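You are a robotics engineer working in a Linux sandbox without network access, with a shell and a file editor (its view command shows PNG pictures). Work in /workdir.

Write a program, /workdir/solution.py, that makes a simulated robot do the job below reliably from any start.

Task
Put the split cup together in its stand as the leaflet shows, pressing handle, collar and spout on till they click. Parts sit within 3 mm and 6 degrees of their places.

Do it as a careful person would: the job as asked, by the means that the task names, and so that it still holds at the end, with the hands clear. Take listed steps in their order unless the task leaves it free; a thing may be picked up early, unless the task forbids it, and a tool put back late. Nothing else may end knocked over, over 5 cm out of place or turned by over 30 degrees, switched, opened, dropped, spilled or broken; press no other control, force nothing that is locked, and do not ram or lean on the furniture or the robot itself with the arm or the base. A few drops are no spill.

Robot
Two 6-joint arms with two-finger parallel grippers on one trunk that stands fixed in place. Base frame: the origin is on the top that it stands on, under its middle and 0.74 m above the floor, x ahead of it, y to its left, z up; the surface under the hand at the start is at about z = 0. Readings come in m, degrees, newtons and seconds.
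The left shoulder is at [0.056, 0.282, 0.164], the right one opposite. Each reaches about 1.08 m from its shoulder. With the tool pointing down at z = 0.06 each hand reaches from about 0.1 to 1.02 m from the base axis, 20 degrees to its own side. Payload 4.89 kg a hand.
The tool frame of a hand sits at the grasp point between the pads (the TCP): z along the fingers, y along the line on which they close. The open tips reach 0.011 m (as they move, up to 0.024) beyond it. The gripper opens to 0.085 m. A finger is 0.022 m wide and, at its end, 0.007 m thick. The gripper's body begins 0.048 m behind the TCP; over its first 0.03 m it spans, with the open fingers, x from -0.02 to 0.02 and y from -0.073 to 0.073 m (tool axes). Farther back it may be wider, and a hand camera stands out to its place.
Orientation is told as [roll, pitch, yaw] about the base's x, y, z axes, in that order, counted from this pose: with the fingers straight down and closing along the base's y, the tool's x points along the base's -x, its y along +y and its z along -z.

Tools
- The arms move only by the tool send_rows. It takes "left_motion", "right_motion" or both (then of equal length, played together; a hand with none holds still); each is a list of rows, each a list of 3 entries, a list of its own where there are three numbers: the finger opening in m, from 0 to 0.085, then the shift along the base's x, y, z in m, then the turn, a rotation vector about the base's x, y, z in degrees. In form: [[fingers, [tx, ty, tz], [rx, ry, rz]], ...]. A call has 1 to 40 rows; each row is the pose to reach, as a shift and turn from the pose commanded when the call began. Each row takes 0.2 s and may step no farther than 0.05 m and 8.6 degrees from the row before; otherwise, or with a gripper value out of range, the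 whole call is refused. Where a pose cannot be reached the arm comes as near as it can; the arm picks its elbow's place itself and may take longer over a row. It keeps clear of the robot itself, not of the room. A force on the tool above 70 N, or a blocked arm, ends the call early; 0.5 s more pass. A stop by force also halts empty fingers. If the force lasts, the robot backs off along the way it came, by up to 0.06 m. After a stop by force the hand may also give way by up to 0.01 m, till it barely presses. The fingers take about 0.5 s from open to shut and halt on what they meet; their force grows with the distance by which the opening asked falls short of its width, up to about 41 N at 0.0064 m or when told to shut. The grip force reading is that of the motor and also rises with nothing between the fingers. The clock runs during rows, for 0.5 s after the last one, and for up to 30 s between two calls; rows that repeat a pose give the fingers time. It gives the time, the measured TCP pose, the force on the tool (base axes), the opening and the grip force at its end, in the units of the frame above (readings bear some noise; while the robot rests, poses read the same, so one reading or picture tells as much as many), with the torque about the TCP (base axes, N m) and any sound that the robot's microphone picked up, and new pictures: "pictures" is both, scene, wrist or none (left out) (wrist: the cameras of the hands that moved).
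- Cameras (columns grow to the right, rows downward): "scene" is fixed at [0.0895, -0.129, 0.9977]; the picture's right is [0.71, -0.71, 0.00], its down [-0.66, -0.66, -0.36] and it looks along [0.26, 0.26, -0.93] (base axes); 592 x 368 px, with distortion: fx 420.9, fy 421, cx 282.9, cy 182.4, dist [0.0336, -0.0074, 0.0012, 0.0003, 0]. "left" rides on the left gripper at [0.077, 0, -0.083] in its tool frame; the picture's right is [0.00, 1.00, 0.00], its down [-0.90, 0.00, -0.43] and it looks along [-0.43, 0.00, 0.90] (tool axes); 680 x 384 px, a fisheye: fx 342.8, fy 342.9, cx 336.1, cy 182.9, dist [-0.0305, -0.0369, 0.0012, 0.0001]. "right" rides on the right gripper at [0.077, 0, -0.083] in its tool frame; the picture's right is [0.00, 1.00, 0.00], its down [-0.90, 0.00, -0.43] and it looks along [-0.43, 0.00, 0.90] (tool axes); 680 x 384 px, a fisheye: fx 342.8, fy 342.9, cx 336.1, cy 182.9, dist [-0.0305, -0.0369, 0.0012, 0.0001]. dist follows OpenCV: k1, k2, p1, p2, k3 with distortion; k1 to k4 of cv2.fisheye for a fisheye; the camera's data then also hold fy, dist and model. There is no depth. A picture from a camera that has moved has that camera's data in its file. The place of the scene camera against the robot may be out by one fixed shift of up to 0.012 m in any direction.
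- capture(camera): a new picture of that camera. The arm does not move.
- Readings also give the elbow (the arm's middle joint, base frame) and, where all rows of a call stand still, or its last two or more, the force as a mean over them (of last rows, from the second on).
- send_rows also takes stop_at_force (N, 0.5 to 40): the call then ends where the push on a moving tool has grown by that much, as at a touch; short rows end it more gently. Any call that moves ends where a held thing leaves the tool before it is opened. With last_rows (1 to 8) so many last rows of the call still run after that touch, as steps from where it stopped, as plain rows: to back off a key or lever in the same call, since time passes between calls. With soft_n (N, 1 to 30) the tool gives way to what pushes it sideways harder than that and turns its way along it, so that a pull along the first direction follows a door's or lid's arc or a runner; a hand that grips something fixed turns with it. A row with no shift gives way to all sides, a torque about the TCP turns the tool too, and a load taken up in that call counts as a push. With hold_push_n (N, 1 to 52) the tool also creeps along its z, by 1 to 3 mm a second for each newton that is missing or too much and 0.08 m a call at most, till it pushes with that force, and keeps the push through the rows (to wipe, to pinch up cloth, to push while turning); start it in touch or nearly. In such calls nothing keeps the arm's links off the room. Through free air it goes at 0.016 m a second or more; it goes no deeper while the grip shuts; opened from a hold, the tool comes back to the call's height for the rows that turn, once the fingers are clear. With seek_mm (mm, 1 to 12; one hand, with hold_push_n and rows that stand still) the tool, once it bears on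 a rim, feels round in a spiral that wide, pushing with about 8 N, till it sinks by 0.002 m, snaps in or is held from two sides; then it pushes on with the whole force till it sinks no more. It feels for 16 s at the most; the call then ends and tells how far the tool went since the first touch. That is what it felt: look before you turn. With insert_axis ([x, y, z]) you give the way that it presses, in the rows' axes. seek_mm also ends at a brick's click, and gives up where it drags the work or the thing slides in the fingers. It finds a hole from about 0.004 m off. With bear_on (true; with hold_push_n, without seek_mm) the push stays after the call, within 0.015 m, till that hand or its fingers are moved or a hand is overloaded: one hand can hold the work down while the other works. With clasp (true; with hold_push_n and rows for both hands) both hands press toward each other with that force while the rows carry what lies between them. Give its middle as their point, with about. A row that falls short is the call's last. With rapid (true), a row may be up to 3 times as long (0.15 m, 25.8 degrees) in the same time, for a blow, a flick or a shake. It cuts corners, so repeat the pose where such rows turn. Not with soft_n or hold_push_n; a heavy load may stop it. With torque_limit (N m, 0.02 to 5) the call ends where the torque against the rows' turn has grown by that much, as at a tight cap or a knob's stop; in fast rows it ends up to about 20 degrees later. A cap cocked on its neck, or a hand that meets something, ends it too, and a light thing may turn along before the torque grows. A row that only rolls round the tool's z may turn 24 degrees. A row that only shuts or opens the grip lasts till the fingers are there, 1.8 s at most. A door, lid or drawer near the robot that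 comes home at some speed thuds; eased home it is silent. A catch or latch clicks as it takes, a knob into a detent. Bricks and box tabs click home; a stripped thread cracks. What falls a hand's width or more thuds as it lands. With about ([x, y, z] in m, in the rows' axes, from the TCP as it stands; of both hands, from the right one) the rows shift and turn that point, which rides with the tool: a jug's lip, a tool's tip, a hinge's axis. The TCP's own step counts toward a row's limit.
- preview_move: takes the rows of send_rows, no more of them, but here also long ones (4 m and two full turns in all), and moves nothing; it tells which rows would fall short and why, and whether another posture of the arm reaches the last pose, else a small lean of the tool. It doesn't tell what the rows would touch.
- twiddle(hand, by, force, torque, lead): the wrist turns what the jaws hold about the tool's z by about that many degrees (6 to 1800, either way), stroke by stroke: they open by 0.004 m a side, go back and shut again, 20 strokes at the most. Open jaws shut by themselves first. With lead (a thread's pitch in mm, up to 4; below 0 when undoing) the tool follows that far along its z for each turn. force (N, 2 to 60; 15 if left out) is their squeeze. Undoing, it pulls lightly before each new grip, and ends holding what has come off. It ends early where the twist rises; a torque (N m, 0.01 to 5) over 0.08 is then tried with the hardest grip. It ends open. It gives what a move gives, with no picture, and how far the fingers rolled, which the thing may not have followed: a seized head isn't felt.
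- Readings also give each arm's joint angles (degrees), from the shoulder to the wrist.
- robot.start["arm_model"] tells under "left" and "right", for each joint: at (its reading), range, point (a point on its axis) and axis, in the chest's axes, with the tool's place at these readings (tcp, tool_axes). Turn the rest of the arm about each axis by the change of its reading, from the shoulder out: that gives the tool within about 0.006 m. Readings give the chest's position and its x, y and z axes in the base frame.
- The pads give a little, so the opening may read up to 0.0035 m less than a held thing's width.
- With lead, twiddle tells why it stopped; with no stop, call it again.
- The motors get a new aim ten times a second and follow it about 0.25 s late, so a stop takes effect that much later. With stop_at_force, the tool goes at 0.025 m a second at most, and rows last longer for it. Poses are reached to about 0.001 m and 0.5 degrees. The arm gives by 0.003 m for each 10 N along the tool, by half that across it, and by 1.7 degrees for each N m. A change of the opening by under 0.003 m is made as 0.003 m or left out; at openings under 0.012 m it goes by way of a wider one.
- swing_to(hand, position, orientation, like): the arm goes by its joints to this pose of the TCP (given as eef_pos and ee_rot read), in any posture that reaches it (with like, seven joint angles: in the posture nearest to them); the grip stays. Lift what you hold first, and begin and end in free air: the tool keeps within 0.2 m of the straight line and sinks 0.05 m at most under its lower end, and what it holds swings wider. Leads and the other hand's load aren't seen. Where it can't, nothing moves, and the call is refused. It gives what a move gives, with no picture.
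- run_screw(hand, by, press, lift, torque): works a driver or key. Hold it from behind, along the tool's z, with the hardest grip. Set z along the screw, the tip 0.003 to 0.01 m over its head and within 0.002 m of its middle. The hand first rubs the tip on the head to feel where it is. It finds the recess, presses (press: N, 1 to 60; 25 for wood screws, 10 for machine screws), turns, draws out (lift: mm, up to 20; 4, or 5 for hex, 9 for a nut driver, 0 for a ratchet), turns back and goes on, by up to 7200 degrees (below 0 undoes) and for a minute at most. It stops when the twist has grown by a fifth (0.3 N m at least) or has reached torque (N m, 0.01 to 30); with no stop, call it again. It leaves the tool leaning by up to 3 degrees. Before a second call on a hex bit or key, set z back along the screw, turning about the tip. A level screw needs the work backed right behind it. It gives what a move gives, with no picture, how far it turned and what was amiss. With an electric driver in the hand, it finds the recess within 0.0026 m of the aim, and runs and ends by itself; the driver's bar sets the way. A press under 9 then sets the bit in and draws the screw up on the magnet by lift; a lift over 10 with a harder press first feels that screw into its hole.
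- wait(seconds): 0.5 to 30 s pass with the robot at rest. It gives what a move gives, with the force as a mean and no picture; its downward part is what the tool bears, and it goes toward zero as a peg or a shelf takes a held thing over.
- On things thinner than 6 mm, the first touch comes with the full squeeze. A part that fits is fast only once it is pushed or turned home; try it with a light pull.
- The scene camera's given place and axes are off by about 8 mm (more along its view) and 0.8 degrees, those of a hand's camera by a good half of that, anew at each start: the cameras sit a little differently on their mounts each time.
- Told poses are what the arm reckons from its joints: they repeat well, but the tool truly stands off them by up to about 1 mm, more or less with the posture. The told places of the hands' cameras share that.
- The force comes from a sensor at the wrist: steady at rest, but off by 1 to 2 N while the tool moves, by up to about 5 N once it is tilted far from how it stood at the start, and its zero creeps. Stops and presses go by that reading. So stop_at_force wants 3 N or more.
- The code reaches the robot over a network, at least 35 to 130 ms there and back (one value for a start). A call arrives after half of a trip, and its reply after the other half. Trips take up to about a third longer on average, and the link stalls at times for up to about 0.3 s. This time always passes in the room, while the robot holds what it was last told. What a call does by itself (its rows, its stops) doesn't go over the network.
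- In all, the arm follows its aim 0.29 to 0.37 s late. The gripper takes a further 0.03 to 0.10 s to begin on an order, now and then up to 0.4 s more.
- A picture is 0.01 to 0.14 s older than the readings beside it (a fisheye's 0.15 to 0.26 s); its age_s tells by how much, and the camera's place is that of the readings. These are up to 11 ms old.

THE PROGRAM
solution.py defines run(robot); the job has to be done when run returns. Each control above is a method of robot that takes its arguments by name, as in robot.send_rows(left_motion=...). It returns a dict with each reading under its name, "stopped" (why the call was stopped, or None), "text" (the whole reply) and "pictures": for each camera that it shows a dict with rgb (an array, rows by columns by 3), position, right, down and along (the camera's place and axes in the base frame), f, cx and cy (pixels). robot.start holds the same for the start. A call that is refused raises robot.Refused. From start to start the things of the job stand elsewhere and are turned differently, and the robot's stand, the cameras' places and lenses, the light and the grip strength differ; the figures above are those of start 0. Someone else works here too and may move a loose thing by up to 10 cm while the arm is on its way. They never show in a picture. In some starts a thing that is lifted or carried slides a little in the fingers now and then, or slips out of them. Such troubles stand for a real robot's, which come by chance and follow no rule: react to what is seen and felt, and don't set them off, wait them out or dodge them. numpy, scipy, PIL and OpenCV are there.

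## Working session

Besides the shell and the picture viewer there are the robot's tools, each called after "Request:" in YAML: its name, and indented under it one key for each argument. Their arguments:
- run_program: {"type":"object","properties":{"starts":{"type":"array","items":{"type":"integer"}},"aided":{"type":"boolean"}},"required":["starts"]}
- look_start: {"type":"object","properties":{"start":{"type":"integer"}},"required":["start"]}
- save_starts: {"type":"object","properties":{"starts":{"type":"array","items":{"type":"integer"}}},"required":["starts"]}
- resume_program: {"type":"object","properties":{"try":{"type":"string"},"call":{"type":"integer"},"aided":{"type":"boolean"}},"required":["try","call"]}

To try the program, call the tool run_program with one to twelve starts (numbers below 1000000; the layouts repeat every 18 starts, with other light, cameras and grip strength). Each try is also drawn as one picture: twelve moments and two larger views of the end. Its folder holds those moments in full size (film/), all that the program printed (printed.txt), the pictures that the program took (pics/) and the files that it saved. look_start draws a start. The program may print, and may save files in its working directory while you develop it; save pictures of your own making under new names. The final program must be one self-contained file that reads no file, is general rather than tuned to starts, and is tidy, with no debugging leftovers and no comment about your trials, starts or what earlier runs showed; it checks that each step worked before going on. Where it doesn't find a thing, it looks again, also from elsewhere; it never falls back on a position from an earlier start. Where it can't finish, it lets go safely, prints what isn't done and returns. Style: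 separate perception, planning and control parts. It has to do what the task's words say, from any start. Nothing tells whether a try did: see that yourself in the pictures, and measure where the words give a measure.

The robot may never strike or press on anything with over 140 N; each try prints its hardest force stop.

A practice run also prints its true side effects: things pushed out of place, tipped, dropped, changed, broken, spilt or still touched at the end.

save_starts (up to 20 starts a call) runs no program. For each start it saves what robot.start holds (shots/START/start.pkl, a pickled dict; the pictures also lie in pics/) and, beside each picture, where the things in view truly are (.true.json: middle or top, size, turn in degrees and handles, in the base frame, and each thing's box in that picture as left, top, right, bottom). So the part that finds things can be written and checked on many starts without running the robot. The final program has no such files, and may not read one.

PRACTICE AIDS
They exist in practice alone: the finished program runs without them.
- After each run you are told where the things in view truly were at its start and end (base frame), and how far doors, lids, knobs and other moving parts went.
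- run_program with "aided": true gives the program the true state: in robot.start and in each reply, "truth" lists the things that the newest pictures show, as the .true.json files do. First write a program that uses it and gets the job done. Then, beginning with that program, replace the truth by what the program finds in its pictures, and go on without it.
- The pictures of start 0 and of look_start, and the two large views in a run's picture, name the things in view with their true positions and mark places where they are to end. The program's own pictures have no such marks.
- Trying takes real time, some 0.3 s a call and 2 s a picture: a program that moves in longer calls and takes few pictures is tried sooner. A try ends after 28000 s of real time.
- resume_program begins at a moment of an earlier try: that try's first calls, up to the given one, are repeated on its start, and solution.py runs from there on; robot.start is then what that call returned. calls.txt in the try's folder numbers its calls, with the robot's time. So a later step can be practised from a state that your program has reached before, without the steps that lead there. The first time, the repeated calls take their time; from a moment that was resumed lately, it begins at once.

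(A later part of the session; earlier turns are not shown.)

```bash
cd /workdir; cat src/40_scene.py src/50_arm.py src/55_grasps.py src/60_planner.py
```

```text
# ======================================================================================
# Perception, part 3: what is known of the scene
# ======================================================================================

KIT = ("cup", "collar", "handle", "spout", "lid", "long divider", "medium divider", "medium divider",
       "short divider", "short divider")


class Scene:
    """The stand and what is fixed with it, the loose parts, the fitted ones and the one in a hand."""

    def __init__(self):
        self.stand = self.held = self.last_seen = None
        self.fixtures, self.loose, self.fitted = [], [], []

    def bodies(self, without=None):
        return [body for body in (*self.fixtures, *self.loose, *self.fitted) if body is not without]

    def in_sight(self, without=None):
        """All that can hide something in a picture."""
        return [body for body in (*self.bodies(), self.held) if body not in (None, without) and body.kind != "room"]

    def inside(self, points):
        """Whether points lie over the part of the table where the kit can be."""
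        if self.stand is None:
            return (points[..., 0] > 0.05) & (points[..., 0] < 0.65) & (np.abs(points[..., 1]) < 0.6)
        local = carry(inverse(self.stand.pose), points)
        return (np.abs(local[..., 0] - 0.03) < 0.58) & (local[..., 1] > -0.4) & (local[..., 1] < 0.21)

    def anchor(self, stand):
        self.stand, self.last_seen = stand.expect(None), stand.middle
        self.fixtures = [stand, Body("board", stand.pose), Body("room", stand.pose)]

    def missing(self):
        known = Counter(body.kind for body in (*self.loose, *self.fitted, self.held) if body)
        return list((Counter(KIT) - known).elements())

    def find_missing(self, views):
        for kind in self.missing():
            part = search(kind, views, self.in_sight(), self.inside)
            if part is not None:
                part.views = [view for view in views if shows(view, part, self.in_sight(part))]
                self.loose.append(part)

    def track(self, part, view):
        """Brings a loose part up to date from a new picture. Forgets it if the picture doesn't bear it out."""
        others = self.in_sight(part)
        trial = Body(part.kind, part.pose).expect_resting(1.5, 2, 2.5, 1)
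        fit([view], [trial], others, FINE)
        if trial.support < 0.5 or not shows(view, trial, others):
            self.loose.remove(part)
            self.last_seen = part.middle
            return False
        earlier = [old for old in part.views[-3:] if shows(old, trial, others)]
        part.pose, part.views = trial.pose, earlier + [view]
        fit(part.views, [part.expect_resting(2, 3, 3, 1.5)], others, FINE, [old.sway.expect(SWAY) for old in earlier])
        return True

    def take(self, part, hand, grasp):
        self.loose.remove(part)
        self.held = Body(part.kind, inverse(grasp.pose), hand)

    def gauge_held(self, views, mate=None):
        """Measures the held part, and the part that it goes into, against the stand. Returns whether it was seen."""
        held = self.held.expect((1.5, 4, 1.5, 3, 1, 3), shift(z=15 * MM))
        bodies = [held, self.stand] + ([mate.expect_resting(0.3, 1, 0.7, 0.4)] if mate not in (None, self.stand) else [])
        others = [body for body in self.in_sight() if body not in bodies]
        sways = [view.sway.expect(2 * np.array(SWAY)) for view in views] if mate else []
        fit(views, bodies, others, COARSE, sways)
        return held.support > 0.45 and held.evidence > 15

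    def gauge_placed(self, part, views):
        """Measures a part that has been let go near its place. Returns whether it was seen there."""
        others = [body for body in self.in_sight(part) if body is not self.stand]
        fit(views, [part.expect_resting(2, 2, 2, 4), self.stand], others, COARSE,
            [view.sway.expect(2 * np.array(SWAY)) for view in views])
        return part.support > 0.45 and part.evidence > 15


# ======================================================================================
# Planning, part 1: the arms' kinematics and bulk
# ======================================================================================

HANDS = ("left", "right")
OTHER = {"left": "right", "right": "left"}
WIDE = 0.085


class Arm:
    """One arm, built from the model that the robot tells. Its links are chains of balls."""

    def __init__(self, model, chest):
        self.real = [k for k, axis in enumerate(model["axis"]) if np.any(axis)]
        self.at = np.array(model["at"])[self.real]
        self.low, self.high = np.array(model["range"])[self.real].T + [[5], [-5]]
        self.points = carry(chest, np.array(model["point"])[self.real])
        self.axes = unit(np.array(model["axis"])[self.real]) @ chest[:3, :3].T
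        self.tool_at = chest @ pose_of(model["tcp"], Rotation.from_matrix(np.transpose(model["tool_axes"])).as_matrix())
        self.screws = np.zeros((6, 4, 4))
        self.screws[:, :3, :3] = np.cross(self.axes[:, None], np.eye(3)).transpose(0, 2, 1)
        self.screws[:, :3, 3] = -np.cross(self.axes, self.points)
        self.link, self.centres, self.radii = self.bulk()

    def bulk(self):
        base, shoulder, elbow, wrist, roll, _ = self.points
        out, pitch, hand = unit(shoulder - base), unit(roll - wrist), self.tool_at[:3, 2]
        cross = roll + self.axes[4] * (self.axes[4] @ (self.tool_at[:3, 3] - roll))
        upper_end = elbow + out * (out @ (shoulder - elbow))
        chains = [
            (0, base - 0.13 * Z, base, 0.078), (1, base, base + 0.17 * out, 0.08), (1, shoulder, upper_end, 0.05),
            (1, elbow, upper_end + 0.02 * out, 0.068), (2, elbow, wrist, 0.045), (2, wrist - 0.035 * pitch, wrist, 0.048),
            (3, wrist, roll, 0.045), (3, roll - 0.3 * (cross - roll), roll, 0.048), (4, roll, cross, 0.045),
            (4, cross - 0.03 * hand, cross, 0.048), (5, cross, cross + 0.08 * hand, 0.043)]
        balls = [(link, centre, radius) for link, start, end, radius in chains
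                 for centre in np.linspace(start, end, int(np.linalg.norm(end - start) / (0.6 * radius)) + 2)]
        hand_balls = [((0, 0, -0.125), 0.048), ((0.08, 0, -0.1), 0.028), ((-0.04, 0, -0.1), 0.03),
                      *[((0, side * y, z), radius) for side in (-1, 1)
                        for y, z, radius in ((0.045, -0.07, 0.04), (0.04, -0.03, 0.035), (0.025, 0.005, 0.03))]]
        balls += [(6, carry(self.tool_at, centre), radius) for centre, radius in hand_balls]
        return (np.array(column) for column in zip(*balls))

    def frames(self, joints):
        """How each link has moved from the posture in which the model was told."""
        angles = ((joints - self.at) * DEG)[:, None, None]
        steps = np.eye(4) + np.sin(angles) * self.screws + (1 - np.cos(angles)) * (self.screws @ self.screws)
        return np.array(list(itertools.accumulate(steps, np.matmul)))

    def tool(self, joints):
        return self.frames(joints)[5] @ self.tool_at

    def balls(self, joints):
        frames = self.frames(joints)[np.minimum(self.link, 5)]
        return np.einsum("nij,nj->ni", frames[:, :3, :3], self.centres) + frames[:, :3, 3]

    def first_guess(self, pose):
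        """The starting posture, swung toward the pose and with the hand rolled as it asks."""
        joints = self.at.copy()
        here, there = (carry(p, -0.24 * Z) - self.points[0] for p in (self.tool_at, pose))
        aside = (self.points[4] - self.points[0]) @ self.axes[1]
        slant = [np.arcsin(np.clip(aside / np.hypot(*v[:2]), -1, 1)) / DEG for v in (here, there)]
        joints[0] += wrap(heading(there) - slant[1] - heading(here) + slant[0]) * self.axes[0, 2]
        axes = self.tool(joints)[:3, :3].T @ pose[:3, :3]
        roll = np.arctan2(axes[1, 0] - axes[0, 1], axes[0, 0] + axes[1, 1]) / DEG
        joints[5] += roll * np.sign(self.axes[5] @ self.tool_at[:3, 2])
        return joints

    def solve(self, pose, near=None):
        """Joint angles that reach the pose, continuing from near if given; None if there are none."""
        joints = self.first_guess(pose) if near is None else near.copy()
        for _ in range(25):
            frames = self.frames(joints)
            tool = frames[5] @ self.tool_at
            error = np.r_[pose[:3, 3] - tool[:3, 3], 0.15 * np.cross(tool[:3, :3].T, pose[:3, :3].T).sum(0)]
            if np.linalg.norm(error) < 0.05 * MM:
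                if near is None:
                    joints[5] = wrap(joints[5])
                return joints if np.all((joints > self.low) & (joints < self.high)) and 15 < joints[4] < 165 else None
            axes = np.einsum("nij,nj->ni", frames[:, :3, :3], self.axes)
            points = np.einsum("nij,nj->ni", frames[:, :3, :3], self.points) + frames[:, :3, 3]
            jacobian = np.hstack([np.cross(axes, tool[:3, 3] - points), 0.3 * axes]).T
            step = jacobian.T @ np.linalg.solve(jacobian @ jacobian.T + 1e-4 * np.eye(6), error) / DEG
            joints += step * min(1, 25 / np.abs(step).max())
        return None

    def folds_into_itself(self, centres):
        inner, outer = self.link <= 1, self.link >= 3
        gaps = cdist(centres[inner], centres[outer]) - self.radii[inner, None] - self.radii[outer]
        forearm, hand = self.link == 2, self.link == 6
        return gaps.min() < 0 or (cdist(centres[forearm], centres[hand]) - self.radii[forearm, None] - self.radii[hand]).min() < 0


# ======================================================================================
# Planning, part 2: the leaflet's steps, and the ways to hold and press each part
# ======================================================================================

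@dataclass
class Step:
    kind: str
    seats: list             # where the part may end, in the stand's frame for the cup and else in the cup's
    entry: float            # the height over its seat at which it first meets what takes it
    let_go: float = 0.0     # the height from which it slides home by itself
    clicks: bool = False


def groove(kind, offset):
    return Step(kind, [shift(0, offset * MM, 3 * MM) @ turn(Z, yaw) for yaw in (0, 180)], 77 * MM, 20 * MM)


def any_yaw(height):
    return [shift(z=height * MM) @ turn(Z, yaw) for yaw in range(0, 360, 30)]


LEAFLET = [
    Step("cup", [np.eye(4)], 20 * MM),
    groove("long divider", 0),
    groove("medium divider", 13), groove("medium divider", -13),
    groove("short divider", 26), groove("short divider", -26),
    Step("handle", [shift(56 * MM, 0, 36 * MM)], 24 * MM, clicks=True),
    Step("collar", any_yaw(72), 8 * MM, clicks=True),
    Step("spout", [shift(-56 * MM, 0, 36 * MM)], 24 * MM, clicks=True),
    Step("lid", any_yaw(81), 7 * MM),
]


@dataclass(eq=False)
class Grasp:
    pose: np.ndarray        # the tool in the part's frame
    width: float
    opening: float
    cost: float = 0.0


def pinches(point, across, approach, width, depth, leans=(0,), cost=0.0, spare=9):
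    """Grasps at a point, in mm, with the tips this far beyond it; the camera is on either side."""
    grasps = []
    for lean, side in itertools.product(leans, (1, -1)):
        along, closing = turn(across, lean)[:3, :3] @ unit(approach), side * unit(across)
        origin = np.array(point) * MM + along * (depth * MM - fingertip(width * MM))
        pose = pose_of(origin, np.column_stack([np.cross(closing, along), closing, along]))
        grasps.append(Grasp(pose, width * MM, (width + spare) * MM, cost + abs(lean) / 60))
    return grasps


def radial(angle):
    return turn(Z, angle)[:3, 0]


def side_pinches(point, across, upright, width, reach, angles, cost=0.0):
    """Grasps on a limb from all round, as deep as they can be while the limb lies on its far side."""
    grasps = []
    for angle, side in itertools.product(angles, (1, -1)):
        approach = turn(across, side * angle)[:3, :3] @ -np.asarray(upright, float)
        sideways = unit(approach - (approach @ upright) * upright)
        tip = point + sideways * (reach - 11 * abs(np.cos(angle * DEG)))
        grasps += pinches(tip, across, approach, width, 0, cost=cost)
    return grasps


def grasps_of(kind):
    leans = (0, -15, 15, -30, 30)
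    if kind == "cup":
        return [g for side in (1, -1) for g in pinches((0, side * 40.9, 70), Y, -Z, 4.7, 10, leans)]
    if kind == "handle":
        return [*[g for z in (-3, -10) for g in side_pinches(np.array([44.45, 0, z]), X, Z, 14.5, 6.7,
                                                                range(30, 151, 15), abs(z) / 40)],
                *[g for x in (21, 15, 27) for g in side_pinches(np.array([x, 0, 29]), Z, X, 10, 6.7,
                                                                range(45, 136, 15), abs(x - 21) / 40)]]
    if kind == "collar":
        return [g for angle in range(0, 360, 30)
                for g in pinches(40.35 * radial(angle) + 12 * Z, radial(angle), -Z, 14.9, 3.5, leans[:3])]
    if kind == "spout":
        return [g for side in (1, -1) for g in pinches((2, side * 14.8, 62.5), (-0.203, side * 0.979, 0), -Z, 3, 3.2)]
    if kind == "lid":
        return [g for angle in range(0, 180, 30) for g in pinches((0, 0, 28), radial(angle), -Z, 23.4, 10, leans, spare=14)]
    return pinches((0, 0, 67), Y, -Z, 3, 8, leans)


def clear_of_part(kind, grasp):
    gripper = gripper_shape(grasp.opening)
    return SHAPES[kind].clearance(carry(grasp.pose, gripper.skin), np.zeros(len(gripper.skin)), 2 * MM) > 1.5 * MM


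@functools.lru_cache(maxsize=None)
def usable_grasps(kind):
    return [grasp for grasp in grasps_of(kind) if clear_of_part(kind, grasp)]


# Where the fingertips bear on each part that has to click.
PRESSES = {
    "handle": pinches((3.5, 0, 34), Y, -Z, 0, 0, spare=0),
    "collar": [g for angle in range(0, 180, 30) for g in pinches((0, 0, 16), radial(angle), -Z, 72, 0, spare=0)],
    "spout": pinches((4, 0, 67.5), Y, -Z, 21, 0, spare=0),
}


# ======================================================================================
# Planning, part 3: postures, routes, transfers and viewpoints that keep clear of things
# ======================================================================================

STANDOFF, LIFT, CRUISE = 50 * MM, 45 * MM, 0.13


def backed_off(tool, distance=STANDOFF):
    return tool @ shift(z=-distance)


def raised(pose, height):
    return moved(pose, height * Z)


def lean_of(tool):
    return angle_between(tool[:3, 2], -Z)


def camera_pose(target, azimuth, slant, distance, offset=0):
    """A camera that sees the target along a line this far from the vertical, offset degrees toward the fingers."""
    level = turn(Z, azimuth)
    sight = (level @ turn(Y, -slant))[:3, :3] @ -Z
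    axes = (level @ turn(Y, offset - slant))[:3, :3] @ np.column_stack([Y, X, -Z])
    return pose_of(target - distance * sight, axes)


@dataclass
class Transfer:
    hand: str
    grasp: Grasp
    target: np.ndarray
    final: bool


class Planner:
    def __init__(self, driver, scene, cameras):
        self.driver, self.scene, self.cameras, self.arms = driver, scene, cameras, driver.arms

    def hand_clearance(self, tool, gap, bodies, load=None, horizon=15 * MM):
        """How far the gripper and its load are from the bodies, if that is under the horizon."""
        pieces = [(gripper_shape(gap), tool)] + ([(load.shape, tool @ load.pose)] if load else [])
        least = horizon
        for (shape, pose), body in itertools.product(pieces, bodies):
            if body.shape.clearance(carry(inverse(body.pose) @ pose, [shape.middle]), np.array([shape.radius]),
                                    horizon) < horizon:
                least = body.shape.clearance(carry(inverse(body.pose) @ pose, shape.skin), np.zeros(len(shape.skin)), least)
        return least

    def arm_is_clear(self, hand, joints, bodies, others=()):
        """Whether the links keep off the bodies, each other, and the other arm in each of these postures."""
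        arm, other = self.arms[hand], self.arms[OTHER[hand]]
        centres = arm.balls(joints)
        links = (arm.link > 0) & (arm.link < 6)
        return (not arm.folds_into_itself(centres)
                and all(body.shape.clearance(carry(inverse(body.pose), centres[links]), arm.radii[links], MM) > 0
                        for body in bodies)
                and all((cdist(centres, other.balls(posture)) - arm.radii[:, None] - other.radii).min() > 12 * MM
                        for posture in others))

    def posture(self, hand, tool, gap, bodies, margin, load=None, others=(), near=None):
        """Joint angles that put the tool there with the margin all round, or None."""
        joints = self.arms[hand].solve(tool, near)
        if (joints is None or not self.arm_is_clear(hand, joints, bodies, others)
                or self.hand_clearance(tool, gap, bodies, load, 2 * margin) < margin):
            return None
        return joints

    def can_grasp(self, hand, grasp, pose, bodies, lift=LIFT):
        """Whether the hand can come to this grasp of a part so placed, and raise it or lower it there."""
        tool = pose @ grasp.pose
        joints = self.posture(hand, tool, grasp.opening, bodies, 1.5 * MM) if lean_of(tool) < 65 else None
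        return joints is not None and all(
            self.posture(hand, there, grasp.opening, bodies, 1.5 * MM, near=joints) is not None
            for there in (backed_off(tool), backed_off(tool, STANDOFF / 3), raised(tool, lift), raised(tool, lift / 3)))

    def awkwardness(self, hand, tool):
        """A cost for a leaning tool, a long reach and a wrist that is rolled far round."""
        to_base = (self.arms[hand].points[0] - tool[:3, 3]) * [1, 1, 0]
        return (lean_of(tool) / 45) ** 2 + 3 * np.linalg.norm(to_base) + (angle_between(tool[:3, 0], to_base) / 180) ** 2

    def transfer(self, part, targets, lift, spurned):
        """The next move toward one of the targets: straight there, or to a place where the part can be gripped anew."""
        bodies = self.scene.bodies(part)
        pairs = [(hand, grasp) for hand in HANDS for grasp in usable_grasps(part.kind)]

        def ranked(pose, rise, allowed):
            costed = [(grasp.cost + self.awkwardness(hand, pose @ grasp.pose), hand, grasp) for hand, grasp in allowed
                      if lean_of(pose @ grasp.pose) < 65]
            works = functools.lru_cache(maxsize=None)(lambda hand, grasp: self.can_grasp(hand, grasp, pose, bodies, rise))
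            return {(hand, grasp): cost for cost, hand, grasp in costed}, works

        def cheapest(starts, ends):
            options = [(cost + end[pair] + apart(here, there)[1] / 120, k, pair, there, leaves, arrives)
                       for here, (start, leaves) in starts for k, (there, (end, arrives)) in enumerate(ends)
                       for pair, cost in start.items() if pair in end]
            options.sort(key=lambda option: option[:2])
            return next(((cost, pair, there) for cost, _, pair, there, leaves, arrives in options
                         if leaves(*pair) and arrives(*pair)), None)

        now = [(part.pose, ranked(part.pose, LIFT, [pair for pair in pairs if pair not in spurned]))]
        goals = [(target, ranked(target, lift, pairs)) for target in targets]
        direct = cheapest(now, goals)
        if direct:
            return Transfer(*direct[1], direct[2], True)
        for spot in self.free_spots(part):
            stops = [(pose, ranked(pose, LIFT, pairs)) for pose in self.restings(part, spot)]
            legs = [(cheapest([stop], goals), stop) for stop in stops]
            legs = [(onward, cheapest(now, [stop])) for onward, stop in legs if onward]
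            legs = [(onward[0] + first[0], first) for onward, first in legs if first]
            if legs:
                _, pair, there = min(legs, key=lambda leg: leg[0])[1]
                return Transfer(*pair, there, False)
        return None

    def free_spots(self, part, most=4):
        """Spots on the bare board with room for the part, those near it and near the stand first."""
        stand = self.scene.stand.pose
        grid = carry(stand, [(x, y, -STAND_HEIGHT) for x in np.arange(-0.36, 0.37, 0.04) for y in np.arange(-0.06, 0.13, 0.045)])
        grid = grid[np.argsort(np.linalg.norm(grid - part.middle, axis=1) + np.linalg.norm(grid - stand[:3, 3], axis=1))]
        room, spots = part.shape.radius + 30 * MM, []
        for spot in grid:
            column = spot + np.array([[0, 0, 0.012], [0, 0, 0.04]])
            ring = np.vstack([column + room * part_of * radial(angle) for angle in range(0, 360, 15)
                              for part_of in (0, 0.33, 0.66, 1)])
            if all(np.linalg.norm(spot - other) > 0.07 for other in spots) and all(
                    body.shape.clearance(carry(inverse(body.pose), ring), np.zeros(len(ring)), 0.02) > 0.01
                    for body in self.scene.bodies(part)):
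                spots.append(spot)
        return spots[:most]

    def restings(self, part, spot):
        """The part's poses at rest on the board over a spot."""
        poses = [turn(Z, yaw) @ rest for rest, period in RESTS[part.kind] for yaw in range(0, period, 45)
                 if carry(rest, part.shape.corners)[:, 2].min() < BOARD_THICKNESS + MM]
        return [moved(pose, (spot - carry(pose, part.shape.middle)) * [1, 1, 0]) for pose in poses]

    def climb(self, hand, joints, gap, load, height):
        """Postures that raise the tool till all that it carries is above the height; None if it can't."""
        arm = self.arms[hand]
        tool, path = arm.tool(joints), [joints]
        corners = np.vstack([gripper_shape(gap).corners] + ([carry(load.pose, load.shape.corners)] if load else []))
        rise = height - carry(tool, corners)[:, 2].min()
        for level in np.linspace(0, rise, int(rise / (15 * MM)) + 2)[1:] if rise > 0 else ():
            path.append(arm.solve(raised(tool, level), path[-1]))
            if path[-1] is None:
                return None
        return path

    def swing(self, hand, postures):
        """Close-set postures on straight lines in joint space through these."""
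        path = []
        for a, b in zip(postures, postures[1:]):
            count = int(np.abs(b - a) @ [0.7, 0.7, 0.6, 0.3, 0.3, 0.15] / 1.5) + 1
            path += [a + (b - a) * (k + 1) / count for k in range(count)]
        return path

    def parking(self, hand):
        """A posture in front of the arm's own shoulder."""
        arm = self.arms[hand]
        return arm.solve(pose_of((arm.points[0, 0] + 0.36, 0.68 * arm.points[0, 1], 0.27), np.diag([-1, 1, -1])))

    def route(self, hand, goal):
        """Tool poses on a clear way to the goal posture, over the top of things; None if there is none."""
        arm, start, gap = self.arms[hand], self.driver.joints(hand), self.driver.gap(hand)
        load = self.scene.held if self.scene.held and self.scene.held.hand == hand else None
        bodies, others = self.scene.bodies(), [self.driver.joints(OTHER[hand])]
        margin = min(self.hand_clearance(arm.tool(joints), gap, bodies, load) for joints in (start, goal))
        margin = min(0.7 * margin, margin - MM)
        wedged = not self.arm_is_clear(hand, start, bodies, others)
        distance, angle = apart(arm.tool(start), arm.tool(goal))
        heights = (0,) * int(distance < 0.04 and angle < 20) + (CRUISE, CRUISE + 0.04, CRUISE + 0.1)
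        for via, height in itertools.product(([], [self.parking(hand)]), heights):
            up, down = (self.climb(hand, joints, gap, load, height) for joints in (start, goal))
            if up and down:
                path = up[1:] + self.swing(hand, [up[-1], *via, down[-1]]) + down[-2::-1]
                if all(self.hand_clearance(arm.tool(joints), gap, bodies, load) >= margin
                       and (wedged and k < 5 or self.arm_is_clear(hand, joints, bodies, others))
                       for k, joints in enumerate(path)):
                    return [arm.tool(joints) for joints in path]
        return None

    def lookout(self, hand, target, azimuth, slant, distance, offset=0, others=()):
        """A clear posture for such a look at the target, or None."""
        tool = camera_pose(target, azimuth, slant, distance, offset) @ inverse(self.cameras[hand].pose)
        return self.posture(hand, tool, WIDE, self.scene.bodies(), 20 * MM, others=others)

    def watching(self, hand, tools, gap, shape, pose):
        """Postures from which the hand sees a part that the other hand works on at these tool poses, best first."""
        worker = OTHER[hand]
        others = [joints for joints in (self.arms[worker].solve(tool) for tool in tools) if joints is not None]
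        points, now = carry(pose, shape.flesh[:60]), self.driver.joints(hand)
        target = points.mean(0)
        first_eye = (tools[0] @ self.cameras[worker].pose)[:3, 3]
        placed = [(shape, pose), (gripper_shape(gap), tools[0]), *[(body.shape, body.pose) for body in self.scene.bodies()
                                                                   if body.pose is not pose]]

        def worth(joints):
            camera = self.arms[hand].tool(joints) @ self.cameras[hand].pose
            eye = camera[:3, 3]
            if angle_between(camera[:3, 2], target - eye) > 20:
                return -1
            seen = np.mean(cast(eye, unit(points - eye), placed)[3] == 0)
            crossing = abs(np.sin((heading(eye - target) - heading(first_eye - target)) * DEG))
            return (seen * (0.4 + 0.6 * min(crossing, 0.8)) * (0.25 / np.linalg.norm(eye - target)) ** 0.5
                    - np.abs(joints - now).sum() / 3000)

        ahead = heading(target - self.arms[hand].points[0])
        options = [self.lookout(hand, target, ahead + swing, slant, distance, 6, others)
                   for swing in range(-100, 101, 20) for slant in (45, 60) for distance in (0.24, 0.3)]
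        scored = [(worth(joints), joints) for joints in options if joints is not None]
        if self.arm_is_clear(hand, now, self.scene.bodies(), others) and self.driver.gap(hand) > 0.08:
            scored.append((worth(now) + 0.1, now))
        return [joints for _, joints in sorted(scored, key=lambda option: -option[0])]
```

```bash
cd /workdir; cat dev/tail.py dev/lib.py dev/build.py; ls runs runs/010_start0
```

```text
# ---------------- development logging (not part of the final program) ----------------
import pickle as _pk, time as _tm, traceback as _tb
np.set_printoptions(precision=2, suppress=True, linewidth=170)
_LOG = []
_REC = []
def _say(*a):
    _LOG.append(' '.join(str(x) for x in a))
def _fmt(p):
    return f"[{p[0,3]*1e3:.1f} {p[1,3]*1e3:.1f} {p[2,3]*1e3:.1f}] rpy {np.round(Rotation.from_matrix(p[:3,:3]).as_euler('xyz',degrees=True),1)}"
_TRUE = {'cup': 'split cup', 'handle': 'cup handle', 'collar': 'cup collar', 'spout': 'cup spout', 'lid': 'dust lid', 'stand': 'cup stand'}
class _Spy:
    def __init__(s, r):
        s.r = r; s.n = 0; s.truth = []
    def __getattr__(s, k):
        v = getattr(s.r, k)
        if k in ('start', 'Refused'): return v
        def call(**kw):
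            out = v(**kw); s.n += 1
            if out.get('truth'): s.truth = out['truth']
            if k == 'send_rows':
                h = 'left' if 'left_motion' in kw else 'right'; rows = kw[h + '_motion']
                known = ('time_s', 'left', 'right', 'chest', 'stopped')
                extra = [l for l in out['text'].split('\n') if l and not l.startswith(('time_s', 'left_', 'right_', 'chest', 'left joints', 'right joints'))]
                _say(f"  #{s.n} t={out['time_s']} {h[0]} n={len(rows)} g={rows[-1][0]*1e3:.0f} d={np.round(np.array(rows[-1][1])*1e3,1)} r={np.linalg.norm(rows[-1][2]):.0f}",
                     {a: b for a, b in kw.items() if 'motion' not in a} or '', '->', np.round(np.array(out[h + '_eef_pos']) * 1e3, 1), 'F', out[h + '_ft_force'],
                     f"gap {out[h+'_finger_gap']*1e3:.1f}/{out[h+'_grasp_force']}", ' | '.join(extra))
            elif k == 'wait':
                extra = [l for l in out['text'].split('\n') if l and not l.startswith(('time_s', 'left_', 'right_', 'chest', 'left joints', 'right joints'))]
                if extra: _say(f'  #{s.n} wait', extra)
            return out
        return call
def _terr(kind, pose):
    c = [t for t in _SPY.truth if t['name'] == _TRUE.get(kind, kind)]
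    if not c or kind == 'stand': return ''
    m = carry(pose, SHAPES[kind].middle); t = min(c, key=lambda t: np.linalg.norm(t['centre'] - m))
    return 'vs truth %s tilt %s' % (np.round((m - t['centre']) / MM, 1), t['tilt'])
def _wrap(cls, name, after=None, before=None):
    f = getattr(cls, name)
    def g(self, *a, **k):
        if before: before(self, *a, **k)
        t0 = _tm.process_time(); r = f(self, *a, **k)
        if after: after(self, r, _tm.process_time() - t0, *a, **k)
        return r
    setattr(cls, name, g)
def _state(b): return (b.kind, b.pose.copy(), b.hand)
_vinit = View.__init__
def _vi(self, camera, rgb, tools, gaps):
    _vinit(self, camera, rgb, tools, gaps); self.n = len([r for r in _REC if r[0] == 'view'])
    _REC.append(('view', dict(n=self.n, call=_SPY.n, hand=camera.hand, jpg=cv2.imencode('.png', np.asarray(rgb, np.uint8))[1], tools=tools, gaps=gaps, truth=_SPY.truth)))
View.__init__ = _vi
def _snap(name):
    def before(sc, *a, **k):
        def enc(x):
            if isinstance(x, View): return ('V', x.n)
            if isinstance(x, Body): return ('B', _state(x), [v.n for v in x.views])
            if isinstance(x, (list, tuple)): return [enc(y) for y in x]
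            return x if isinstance(x, (str, float, int, np.ndarray, type(None))) else None
        _REC.append((name, dict(args=enc(a), stand=sc.stand and _state(sc.stand), loose=[_state(b) for b in sc.loose], fitted=[_state(b) for b in sc.fitted],
                                held=sc.held and _state(sc.held), mounts={h: c.pose.copy() for h, c in _JOB.cameras.items()}, gains={h: c.gain for h, c in _JOB.cameras.items()})))
    return before
def _b(b, pose=None): return f"{b.kind} {_fmt(b.pose)} sup {b.support:.2f} ev {b.evidence} doubt {b.doubt/np.repeat([DEG,MM],3)} {_terr(b.kind, b.pose if pose is None else pose)}"
_wrap(Scene, 'find_missing', lambda s, r, t, v, *a: [_say(f'FIND v{[x.n for x in v]} {t:.1f}s missing', s.missing())] + [_say('   ', _b(b)) for b in s.loose], _snap('find_missing'))
_wrap(Scene, 'track', lambda s, r, t, p, v: _say(f'TRACK v{v.n}', r, _b(p)), _snap('track'))
_wrap(Scene, 'gauge_held', lambda s, r, t, v, *a: _say(f'HELD v{[x.n for x in v]}', r, _b(s.held, v[0].tools[s.held.hand] @ s.held.pose), 'at', _fmt(v[0].tools[s.held.hand] @ s.held.pose), 'mate', a and a[0] and _fmt(a[0].pose) + ' %.2f' % a[0].support, f'{t:.1f}s'), _snap('gauge_held'))
_wrap(Scene, 'gauge_placed', lambda s, r, t, p, v, *a: _say(f'PLACED v{[x.n for x in v]}', r, _b(p)), _snap('gauge_placed'))
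_wrap(Scene, 'anchor', lambda s, r, t, st: _say('STAND', _b(st), {h: pose_twist(inverse(c.prior) @ c.pose) / np.repeat([DEG, MM], 3) for h, c in _JOB.cameras.items() if c.prior is not None}))
_wrap(Planner, 'transfer', lambda s, r, t, p, *a: _say(f'PLAN {p.kind} {t:.1f}s', r and (r.hand, 'grasp', _fmt(r.grasp.pose), 'to', _fmt(r.target), r.final)))
_wrap(Planner, 'watching', lambda s, r, t, *a: _say(f'WATCH {t:.1f}s', len(r), r[:1]))
_wrap(Planner, 'route', lambda s, r, t, *a: (r is None or t > 1.5) and _say(f'ROUTE {t:.1f}s', r is not None, a, 'from', s.driver.joints(a[0])))
_jinit = Job.__init__
def _ji(self, robot):
    global _JOB
    _JOB = self; _jinit(self, robot)
Job.__init__ = _ji
_minit = Mishap.__init__
Mishap.__init__ = lambda self, *a: (_minit(self, *a), _say('MISHAP', *a))[0]
_run = run
def run(robot):
    global _SPY
    _SPY = _Spy(robot)
    _REC.append(('start', {k: v for k, v in robot.start.items()}))
    try:
        _run(_SPY)
    except Exception:
        _say(_tb.format_exc()); print(_tb.format_exc()[-700:])
    finally:
        open('log.txt', 'w').write('\n'.join(_LOG) + '\n'); _pk.dump(_REC, open('rec.pkl', 'wb'))
import glob, json, os, pickle, re
_src=''.join(open(f).read() for f in sorted(glob.glob('/workdir/src/[0-8]*.py')))
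exec(compile(_src,'sol','exec'))
np.set_printoptions(precision=4,suppress=True,linewidth=170)
def pic(path):
    c=json.load(open(path.replace('.png','.json'))); c['rgb']=cv2.imread(path)[:,:,::-1].copy(); return c
_a=np.radians(25.5)
CAM=pose_of([0.077,0,-0.083],np.column_stack([[0,1,0],[-np.cos(_a),0,-np.sin(_a)],[-np.sin(_a),0,np.cos(_a)]]))
def rawview(run,n,mount,side='left',gap=0.085):
    p=pic(glob.glob(f'/workdir/runs/{run:03d}_*/pics/{n:03d}_{side}.png')[0])
    told=pose_of(p['position'],np.column_stack([p[k] for k in('right','down','along')]))
    v=View(p,side,mount,{side:told@inverse(CAM)},{side:gap}); v.name=f'{run}/{n}'; return v
def overlay(view,traces,scale=3,pad=25,crop=True,gain=1.0,extra=()):
    im=np.clip(view.rgb[:,:,::-1]*gain,0,255).astype(np.uint8); im=cv2.resize(im,None,fx=scale,fy=scale,interpolation=cv2.INTER_CUBIC); P=[]
    def dot(p,c): cv2.circle(im,tuple(np.round((p+0.5)*scale-0.5).astype(int).tolist()),1,c,-1)
    for e in traces:
        if e.view is not view: continue
        px=view.camera.pixels(e.local()); m=e.misfit(); P.append(px)
        for p,mm,w in zip(px,m,e.weight): dot(p,(0,255,0) if abs(mm)<0.6 and w>0.12 else (0,220,255) if abs(mm)<1.1 and w>0.12 else (0,0,255))
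    for pts in extra:
        for p in view.pixels(pts): dot(p,(255,0,255))
    if crop and P:
        P=np.vstack(P); a=np.maximum((P.min(0)-pad)*scale,0).astype(int); b=((P.max(0)+pad)*scale).astype(int); im=im[a[1]:b[1],a[0]:b[0]].copy()
    cv2.putText(im,getattr(view,'name',''),(3,14),0,0.5,(255,255,0),1)
    return im
def show(ims,width=1800,out='/workdir/dev/sheet.png'):
    rows=[[]]
    for i in ims:
        if rows[-1] and sum(j.shape[1]+3 for j in rows[-1])+i.shape[1]>width: rows.append([])
        rows[-1].append(i)
    R=[]
    for r in rows:
        H=max(i.shape[0] for i in r); R.append(np.hstack([cv2.copyMakeBorder(i,0,H-i.shape[0]+3,0,3,cv2.BORDER_CONSTANT) for i in r]))
    W=max(r.shape[1] for r in R); cv2.imwrite(out,np.vstack([cv2.copyMakeBorder(r,0,0,0,W-r.shape[1],cv2.BORDER_CONSTANT) for r in R]))
def fmt(p):
    return f"[{p[0,3]*1e3:.2f} {p[1,3]*1e3:.2f} {p[2,3]*1e3:.2f}] rpy {np.round(Rotation.from_matrix(p[:3,:3]).as_euler('xyz',degrees=True),2)}"
def fit_dims(make,dims,views,body,bodies,others=(),rounds=3,sig=2.0):
    """make(dims dict)->Shape. Joint fit of dims and free poses by finite differences."""
    from scipy.optimize import least_squares
    keys=list(dims); d0=np.array([dims[k] for k in keys],float); d=d0.copy()
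    for it in range(rounds):
        body.shape=make(dict(zip(keys,d)))
        tr=fit(views,bodies,others,FINE if it==0 else SETTLED)
        if it==0: tr=fit(views,bodies,others,(4,))
        base=body.shape; J=[]
        mine=[e for e in tr if e.body is body]
        r0=np.concatenate([e.misfit() for e in mine]); w=np.concatenate([e.weight for e in mine])
        for k in range(len(keys)):
            dd=d.copy(); dd[k]+=1e-4; s=make(dict(zip(keys,dd)))
            if s.points.shape!=base.points.shape or np.abs(s.points-base.points).max()>1e-5:
                dd[k]-=2e-4; s=make(dict(zip(keys,dd)))
            body.shape=s; J.append((np.concatenate([e.misfit() for e in mine])-r0)/(dd[k]-d[k]))
        body.shape=base; p0=body.pose.copy()
        for k in range(6):
            t=np.zeros(6); t[k]=1e-6; body.pose=p0@twist_pose(t); J.append((np.concatenate([e.misfit() for e in mine])-r0)/1e-6)
        body.pose=p0; J=np.array(J).T
        st=block_diag(np.eye(len(keys))/sig**2,body.stiffness); off=np.r_[d-d0,pose_twist(inverse(body.prior)@body.pose)]; x=np.zeros(J.shape[1])
        for tol in (2,1.2,0.8,0.8):
            ww=w/(1+((r0+J@x)/tol)**2)**2; N=J.T@(J*ww[:,None])+st; x=np.linalg.solve(N,-J.T@(ww*r0)-st@off)
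        d=d+x[:len(keys)]; body.pose=p0@twist_pose(x[len(keys):])
    body.shape=make(dict(zip(keys,d))); tr=fit(views,bodies,others,(2,2)); sd=np.sqrt(np.diag(np.linalg.inv(N)))
    print(body.kind,fmt(body.pose),'support %.2f'%body.support); print('  ',', '.join(f'{k}={v:.2f}({s:.2f})' for k,v,s in zip(keys,d,sd)))
    return tr
def Tool(r,s): return pose_of(r[s+'_eef_pos'],Rotation.from_euler('xyz',r[s+'_ee_rot'],degrees=True).as_matrix()@np.diag([-1,1,-1]))
def logviews(d):
    log=dict(pickle.load(open(d+'/log.pkl','rb'))); st=log['start']; V={}
    cams={s:Camera(st['pictures'][s],s,Tool(st,s)) for s in('left','right')}
    if 'over1' in log: cams['left'].balance(log['over1']['pictures']['left']['rgb']); cams['right'].balance(log['over2']['pictures']['right']['rgb'])
    for k,r in log.items():
        for s,p in r['pictures'].items():
            if s=='scene': continue
            v=View(cams[s],p['rgb'],{h:Tool(r,h) for h in cams},{h:r[h+'_finger_gap'] for h in cams}); v.name=k+s[0]; V[v.name]=v
    return log,cams,V
TRUE={'cup':'split cup','handle':'cup handle','collar':'cup collar','spout':'cup spout','lid':'dust lid','stand':'cup stand'}
def truth_err(b,T):
    c=[t for t in T if t['name']==TRUE.get(b.kind,b.kind)]
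    if not c: return 'no truth'
    t=min(c,key=lambda t:np.linalg.norm(t['centre']-b.middle)); e=(b.middle-t['centre'])/MM
    return '%5.1f %5.1f %5.1f yaw %6.1f tilt %4.1f/%d'%(*e,wrap(heading(b.pose[:3,0])-t['yaw']),angle_between(b.pose[:3,2],Z),t['tilt'])
def load(d):
    """returns rec, cams, views by number"""
    rec=pickle.load(open(d+'/rec.pkl','rb')); st=rec[0][1]
    cams={s:Camera(st['pictures'][s],s,Tool(st,s)) for s in('left','right')}
    last=[r[1] for r in rec if 'mounts' in r[1]]; V={}
    for k,r in rec:
        if k=='view' and not np.any(cams[r['hand']].gain!=1): cams[r['hand']].balance(cv2.imdecode(r['jpg'],1))
    if last:
        for h in cams: cams[h].pose=last[-1]['mounts'][h]; cams[h].gain=last[-1]['gains'][h]
    for k,r in rec:
        if k=='view':
            v=View(cams[r['hand']],cv2.imdecode(r['jpg'],1),r['tools'],r['gaps']); v.name='v%d%s'%(r['n'],r['hand'][0]); v.n=r['n']; v.truth=r['truth']; V[r['n']]=v
    return rec,cams,V
def scene_at(r):
    sc=Scene(); sc.anchor(Body(*r['stand'])); sc.loose=[Body(*b) for b in r['loose']]; sc.fitted=[Body(*b) for b in r['fitted']]; sc.held=r['held'] and Body(*r['held']); return sc
def plain(v,scale=1.0): return overlay(v,[],scale,crop=False)
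import glob,sys
s=''.join(open(f).read() for f in sorted(glob.glob('/workdir/src/[0-9]*.py')))
if 'final' not in sys.argv: s+=open('/workdir/dev/tail.py').read()
for a in sys.argv[1:]:
    if a.endswith('.py'): s+=open(a).read()
compile(s,'solution.py','exec'); open('/workdir/solution.py','w').write(s); print(len(s.split('\n')),'lines')
runs:
002_start0
003_start0
004_start0
005_start19
005_start20
005_start21
005_start22
005_start24
005_start25
005_start26
005_start28
005_start29
005_start31
005_start33
005_start35
006_start0
007_start0
008_start0
009_start0
010_start0

runs/010_start0:
calls.txt
film
film.png
log.txt
pics
printed.txt
rec.pkl
solution.py
```

```bash
cd /workdir; grep -nE "MISHAP|ROUTE|TRACK|PLAN|PLACED|HELD" runs/010_start0/log.txt | cut -c1-250 | sed -n 18,90p
```

```text
70:HELD v[18, 19] True long divider [-0.6 -0.1 82.7] rpy [179.9  -0.3 179.9] sup 0.80 ev 187 doubt [0.19 0.33 0.24 0.36 0.28 0.37] vs truth [-0.5 -0.3 -0.4] tilt 0 at [343.6 59.7 110.1] rpy [-0.1 -0.  89.8] mate [342.9 59.6 22.8] rpy [ -0.2   0.2 -90
72:HELD v[20, 21] True long divider [-0.5 0.2 82.7] rpy [179.9  -0.4 179.9] sup 0.78 ev 182 doubt [0.18 0.36 0.25 0.36 0.28 0.37] vs truth [-0.4 -0.5 -0.5] tilt 0 at [343.5 59.7 108.0] rpy [ 0.2 -0.3 90.4] mate [342.8 59.5 22.6] rpy [ -0.2   0.1 -89.
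74:HELD v[22, 23] True long divider [-0.5 0.3 82.5] rpy [179.9  -0.3 179.9] sup 0.74 ev 171 doubt [0.18 0.34 0.27 0.37 0.29 0.37] vs truth [-0.5 -0.5 -0.1] tilt 0 at [343.4 59.7 109.4] rpy [ 0.2 -0.4 90.4] mate [342.8 59.5 22.5] rpy [ -0.2   0.1 -89.
76:HELD v[24, 25] True long divider [-0.3 0.3 82.8] rpy [180.   -0.3 179.9] sup 0.79 ev 183 doubt [0.19 0.34 0.25 0.37 0.29 0.37] vs truth [-0.7 -0.9  0.1] tilt 0 at [342.1 58.9 107.6] rpy [ 0.3  0.3 89.9] mate [342.8 59.5 22.5] rpy [ -0.2   0.1 -89.
78:HELD v[26, 27] True long divider [-0.6 0.2 82.9] rpy [179.9  -0.2 179.9] sup 0.76 ev 177 doubt [0.19 0.35 0.25 0.38 0.29 0.37] vs truth [ 0.3 -0.1 -0.2] tilt 1 at [343.2 59.2 109.3] rpy [ 0.2 -0.5 89.9] mate [342.8 59.6 22.5] rpy [ -0.1   0.1 -89.
83:PLACED v[28, 29] True long divider [342.6 59.3 26.2] rpy [ 0.4  0.1 89.6] sup 0.70 ev 94 doubt [1.66 0.77 0.34 1.34 2.16 0.47] vs truth [-0.2 -1.6 -1.3] tilt 0
84:PLAN medium divider 0.0s ('right', 'grasp', '[0.0 0.0 83.3] rpy [180.   0. 180.]', 'to', '[355.9 59.6 45.5] rpy [ 0.1 -0.1 90.2]', True)
86:TRACK v30 True medium divider [372.9 -140.8 9.4] rpy [ 2.1  0.  89.9] sup 0.90 ev 459 doubt [0.16 0.21 0.13 0.34 0.21 0.41] vs truth [ 0.3 -0.8 -0.2] tilt 2
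94:HELD v[31, 32] True medium divider [-0.2 0.1 83.8] rpy [179.9  -0.1 179.9] sup 0.69 ev 153 doubt [0.23 0.34 0.29 0.38 0.33 0.38] vs truth [ 0.3 -1.3  0.2] tilt 0 at [356.5 59.7 108.7] rpy [-0.2  0.  90.4] mate [343.1 59.7 22.6] rpy [ -0.2   0.1 -9
96:HELD v[33, 34] True medium divider [-0.1 0.2 83.9] rpy [180.   -0.2 179.8] sup 0.67 ev 149 doubt [0.23 0.38 0.34 0.41 0.35 0.41] vs truth [-0.2 -0.2 -0.3] tilt 1 at [356.4 59.7 108.2] rpy [ 0.7  0.1 89.9] mate [343.1 59.8 22.6] rpy [ -0.2   0.1 -9
98:HELD v[35, 36] True medium divider [-0.3 0.0 83.9] rpy [179.9  -0.1 179.9] sup 0.65 ev 146 doubt [0.24 0.36 0.29 0.39 0.34 0.39] vs truth [-0.3 -0.9 -0.5] tilt 0 at [356.8 59.1 109.0] rpy [-0.1  0.  89.3] mate [343.1 59.8 22.7] rpy [ -0.2   0.1 -9
100:HELD v[37, 38] True medium divider [-0.2 0.2 83.9] rpy [179.9  -0.1 179.8] sup 0.67 ev 148 doubt [0.23 0.37 0.35 0.4  0.36 0.41] vs truth [-0.1 -0.4  0.2] tilt 1 at [355.8 59.8 108.7] rpy [ 0.2 -0.3 89.9] mate [343.1 59.7 22.7] rpy [ -0.2   0.1 -
102:HELD v[39, 40] True medium divider [-0.5 0.4 83.9] rpy [180.   -0.1 179.8] sup 0.70 ev 155 doubt [0.23 0.37 0.3  0.39 0.33 0.39] vs truth [-0.5 -0.8 -0.3] tilt 1 at [356.3 60.4 108.2] rpy [ 0.3 -0.3 89.9] mate [343.1 59.7 22.6] rpy [ -0.2   0.1 -
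108:PLACED v[41, 42] True medium divider [355.9 60.3 26.8] rpy [ 1.  -1.1 88.4] sup 0.57 ev 70 doubt [1.64 0.75 0.42 1.27 2.14 0.45] vs truth [-0.5 -0.4 -0.7] tilt 0
109:PLAN medium divider 0.0s ('right', 'grasp', '[0.0 0.0 83.3] rpy [180.   0. 180.]', 'to', '[330.2 59.7 45.7] rpy [ 0.2 -0.1 89.7]', True)
111:TRACK v43 True medium divider [462.8 -141.0 9.7] rpy [ 2.  -0.  89.9] sup 0.83 ev 353 doubt [0.21 0.24 0.18 0.35 0.26 0.42] vs truth [ 0.1 -1.   0.2] tilt 2
119:HELD v[44, 45] True medium divider [-0.0 0.4 83.3] rpy [180.    0.  179.9] sup 0.70 ev 157 doubt [0.2  0.35 0.41 0.39 0.35 0.43] vs truth [-0.6 -0.6  0.4] tilt 0 at [330.4 59.4 107.9] rpy [-0. -0. 90.] mate [343.7 59.9 22.6] rpy [ -0.1   0.1 -90.
121:HELD v[46, 47] True medium divider [0.2 0.5 83.4] rpy [179.9  -0.2 179.4] sup 0.72 ev 160 doubt [0.2  0.36 0.51 0.42 0.4  0.44] vs truth [-0.  -1.  -0.4] tilt 0 at [330.1 58.9 109.1] rpy [-0.1  0.2 90. ] mate [343.8 59.9 22.5] rpy [ -0.    0.2 -9
123:HELD v[48, 49] True medium divider [0.2 0.6 83.6] rpy [180.   -0.2 179.3] sup 0.71 ev 157 doubt [0.21 0.38 0.53 0.43 0.41 0.47] vs truth [-0.6 -0.4 -0.7] tilt 0 at [331.2 59.7 107.8] rpy [ 0.3 -0.1 89.6] mate [343.9 59.8 22.5] rpy [  0.    0.1 -9
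125:HELD v[50, 51] True medium divider [0.1 0.6 84.0] rpy [179.9   0.  179.2] sup 0.71 ev 157 doubt [0.22 0.38 0.53 0.42 0.43 0.46] vs truth [-0.7 -1.1 -0.4] tilt 1 at [330.3 60.4 108.1] rpy [-0.1 -0.7 89.7] mate [343.9 59.9 22.6] rpy [  0.1   0.1 -9
127:HELD v[52, 53] True medium divider [0.2 0.7 83.6] rpy [180.    0.1 179.2] sup 0.73 ev 163 doubt [0.2  0.4  0.54 0.42 0.42 0.47] vs truth [-1.2 -0.9  0.1] tilt 0 at [330.8 60.2 109.6] rpy [-0.  -0.1 89.7] mate [343.9 59.9 22.5] rpy [  0.1   0.2 -9
133:PLACED v[54, 55] True medium divider [330.7 60.5 26.5] rpy [ 0.1  0.2 88.7] sup 0.62 ev 80 doubt [1.63 0.67 0.4  1.03 2.13 0.43] vs truth [-0.2 -0.4 -1. ] tilt 0
134:PLAN short divider 0.0s ('right', 'grasp', '[0.0 0.0 83.3] rpy [180.   0. 180.]', 'to', '[369.8 59.7 45.6] rpy [-0.1 -0.2 89.6]', True)
136:TRACK v56 False short divider [418.5 -271.3 9.6] rpy [ 2.1  0.4 89.9] sup 0.75 ev 556 doubt [0.29 0.43 0.23 0.36 0.27 0.4 ] vs truth [ 0.8 -1.1  0. ] tilt 2
137:MISHAP the short divider is no longer where it was
138:PLAN short divider 0.0s ('right', 'grasp', '[0.0 0.0 83.3] rpy [180.   0. 180.]', 'to', '[369.8 59.7 45.6] rpy [-0.1 -0.2 89.6]', True)
140:TRACK v57 False short divider [328.1 -271.7 9.7] rpy [ 2.4  0.6 89.7] sup 0.69 ev 282 doubt [0.35 1.98 0.39 2.31 0.44 1.59] vs truth [ 0.7 -1.3  0.1] tilt 2
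141:MISHAP the short divider is no longer where it was
151:PLAN short divider 0.0s ('right', 'grasp', '[0.0 0.0 83.3] rpy [180.   0. 180.]', 'to', '[369.8 59.7 45.6] rpy [-0.1 -0.2 89.6]', True)
153:TRACK v60 False short divider [418.0 -270.4 10.7] rpy [ 2.2  0.2 90.3] sup 0.86 ev 174 doubt [0.36 0.47 0.32 0.42 0.34 0.83] vs truth [ 0.4 -0.3  1.2] tilt 2
154:MISHAP the short divider is no longer where it was
164:PLAN short divider 0.0s ('right', 'grasp', '[0.0 0.0 83.3] rpy [180.   0. 180.]', 'to', '[317.8 60.0 45.5] rpy [-0.1 -0.2 89.6]', True)
166:TRACK v63 False short divider [327.0 -270.1 2.3] rpy [ 2.8 -0.4 89.4] sup 0.65 ev 149 doubt [0.52 0.61 0.36 0.51 0.44 1.2 ] vs truth [-0.1 -0.4 -7.3] tilt 2
167:MISHAP the short divider is no longer where it was
177:PLAN short divider 0.0s ('right', 'grasp', '[0.0 0.0 83.3] rpy [180.   0. 180.]', 'to', '[317.8 60.0 45.5] rpy [-0.1 -0.2 89.6]', True)
179:TRACK v66 False short divider [418.8 -269.8 9.6] rpy [ 1.7 -0.5 90.4] sup 0.93 ev 191 doubt [0.33 0.47 0.3  0.4  0.31 0.74] vs truth [ 0.9 -0.1  0.1] tilt 2
180:MISHAP the short divider is no longer where it was
191:PLAN short divider 0.0s ('right', 'grasp', '[0.0 0.0 83.3] rpy [180.   0. 180.]', 'to', '[317.8 60.0 45.5] rpy [-0.1 -0.2 89.6]', True)
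193:TRACK v69 False short divider [326.6 -269.8 2.1] rpy [ 2.9 -0.5 89.6] sup 0.64 ev 147 doubt [0.52 0.59 0.35 0.53 0.44 1.18] vs truth [-0.5 -0.1 -7.4] tilt 2
194:MISHAP the short divider is no longer where it was
195:PLAN handle 0.3s None
196:MISHAP no way to bring the handle to its place
197:PLAN handle 0.2s None
198:MISHAP no way to bring the handle to its place
199:PLAN handle 0.2s None
200:MISHAP no way to bring the handle to its place
201:PLAN collar 0.2s ('left', 'grasp', '[0.0 40.4 33.0] rpy [180.   0. 180.]', 'to', '[343.8 59.7 94.5] rpy [ 0.2 -0.1 -0.4]', True)
204:TRACK v70 True collar [371.4 228.2 8.7] rpy [-0.1  0.3  1.1] sup 0.88 ev 817 doubt [0.17 0.23 2.   0.14 0.09 0.23] vs truth [-0.6  0.3 -0.3] tilt 0
214:HELD v[71, 72] True collar [-0.2 -39.9 32.7] rpy [-179.8    0.5 -179.9] sup 0.65 ev 305 doubt [0.17 0.2  1.27 0.16 0.2  0.21] vs truth [-0.2 -0.1  0.1] tilt 0 at [343.8 61.0 108.1] rpy [ 0.4 -0.3 -0.6] mate [343.7 59.9 22.7] rpy [  0.    0.1 -91.
216:HELD v[73, 74] True collar [-0.3 -39.9 32.7] rpy [-179.8    0.5 -179.9] sup 0.65 ev 309 doubt [0.17 0.2  1.27 0.16 0.2  0.21] vs truth [-0.3 -0.6 -0.6] tilt 0 at [343.7 59.4 109.4] rpy [ 0.1  0.1 -0.6] mate [343.6 59.9 22.9] rpy [ -0.    0.1 -91.
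221:ROUTE 0.1s False ('left', array([ 34.83,  -0.51, 119.53, 118.97,  90.07,  34.23])) from [ 29.9  -6.5 121.4 114.6  89.6  29.4]
230:PLACED v[75, 76] True collar [343.5 60.2 95.0] rpy [-0.5 -0.3 -0.6] sup 0.62 ev 308 doubt [0.28 0.3  1.66 0.19 0.22 0.31] vs truth [-0.6  0.3  0. ] tilt 0
231:PLAN spout 0.0s ('left', 'grasp', '[2.0 14.8 83.6] rpy [-180.     0.  -168.3]', 'to', '[344.7 115.8 58.9] rpy [ -0.    0.1 -91.1]', True)
233:TRACK v77 True spout [448.5 361.4 41.2] rpy [  0.1   0.3 -90.1] sup 0.80 ev 432 doubt [0.43 0.53 0.23 0.58 0.51 0.33] vs truth [0.4 0.4 0. ] tilt 0
240:ROUTE 0.3s False ('right', array([ 73.74,   7.32, 104.71, 121.82, 116.61,  69.71])) from [ -0.1 -17.4 115.8  98.1  89.9  -0.3]
241:ROUTE 0.4s False ('right', array([ 67.91,  -3.54, 118.91, 136.02, 109.69,  42.58])) from [ -0.1 -17.4 115.8  98.1  89.9  -0.3]
244:HELD v[78, 79] True spout [4.3 -12.8 84.2] rpy [-179.3    0.4 -168.3] sup 0.85 ev 205 doubt [0.48 0.58 0.27 0.68 0.61 0.42] vs truth [0.2 0.7 0.2] tilt 0 at [345.4 115.3 88.4] rpy [  0.7  -0.3 -91.2] mate [343.6 60.1 22.8] rpy [ -0.1   0.1 -91.3]
246:HELD v[80, 81] True spout [4.2 -12.8 84.3] rpy [-179.2    0.4 -168.3] sup 0.84 ev 206 doubt [0.46 0.53 0.27 0.61 0.59 0.42] vs truth [ 0.4  0.4 -0.6] tilt 1 at [345.2 116.2 88.5] rpy [ -0.    0.1 -91.2] mate [343.8 60.1 22.6] rpy [ -0.1   0.2 -91
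248:HELD v[82, 83] True spout [4.6 -12.7 84.4] rpy [-179.1    0.1 -168.4] sup 0.87 ev 214 doubt [0.46 0.53 0.27 0.61 0.58 0.42] vs truth [ 0.8  0.7 -0.7] tilt 1 at [344.7 115.8 89.4] rpy [  0.1   0.4 -91.1] mate [343.9 60.1 22.5] rpy [ -0.    0.2 -91
250:MISHAP the spout met something 28 mm over its seat
```

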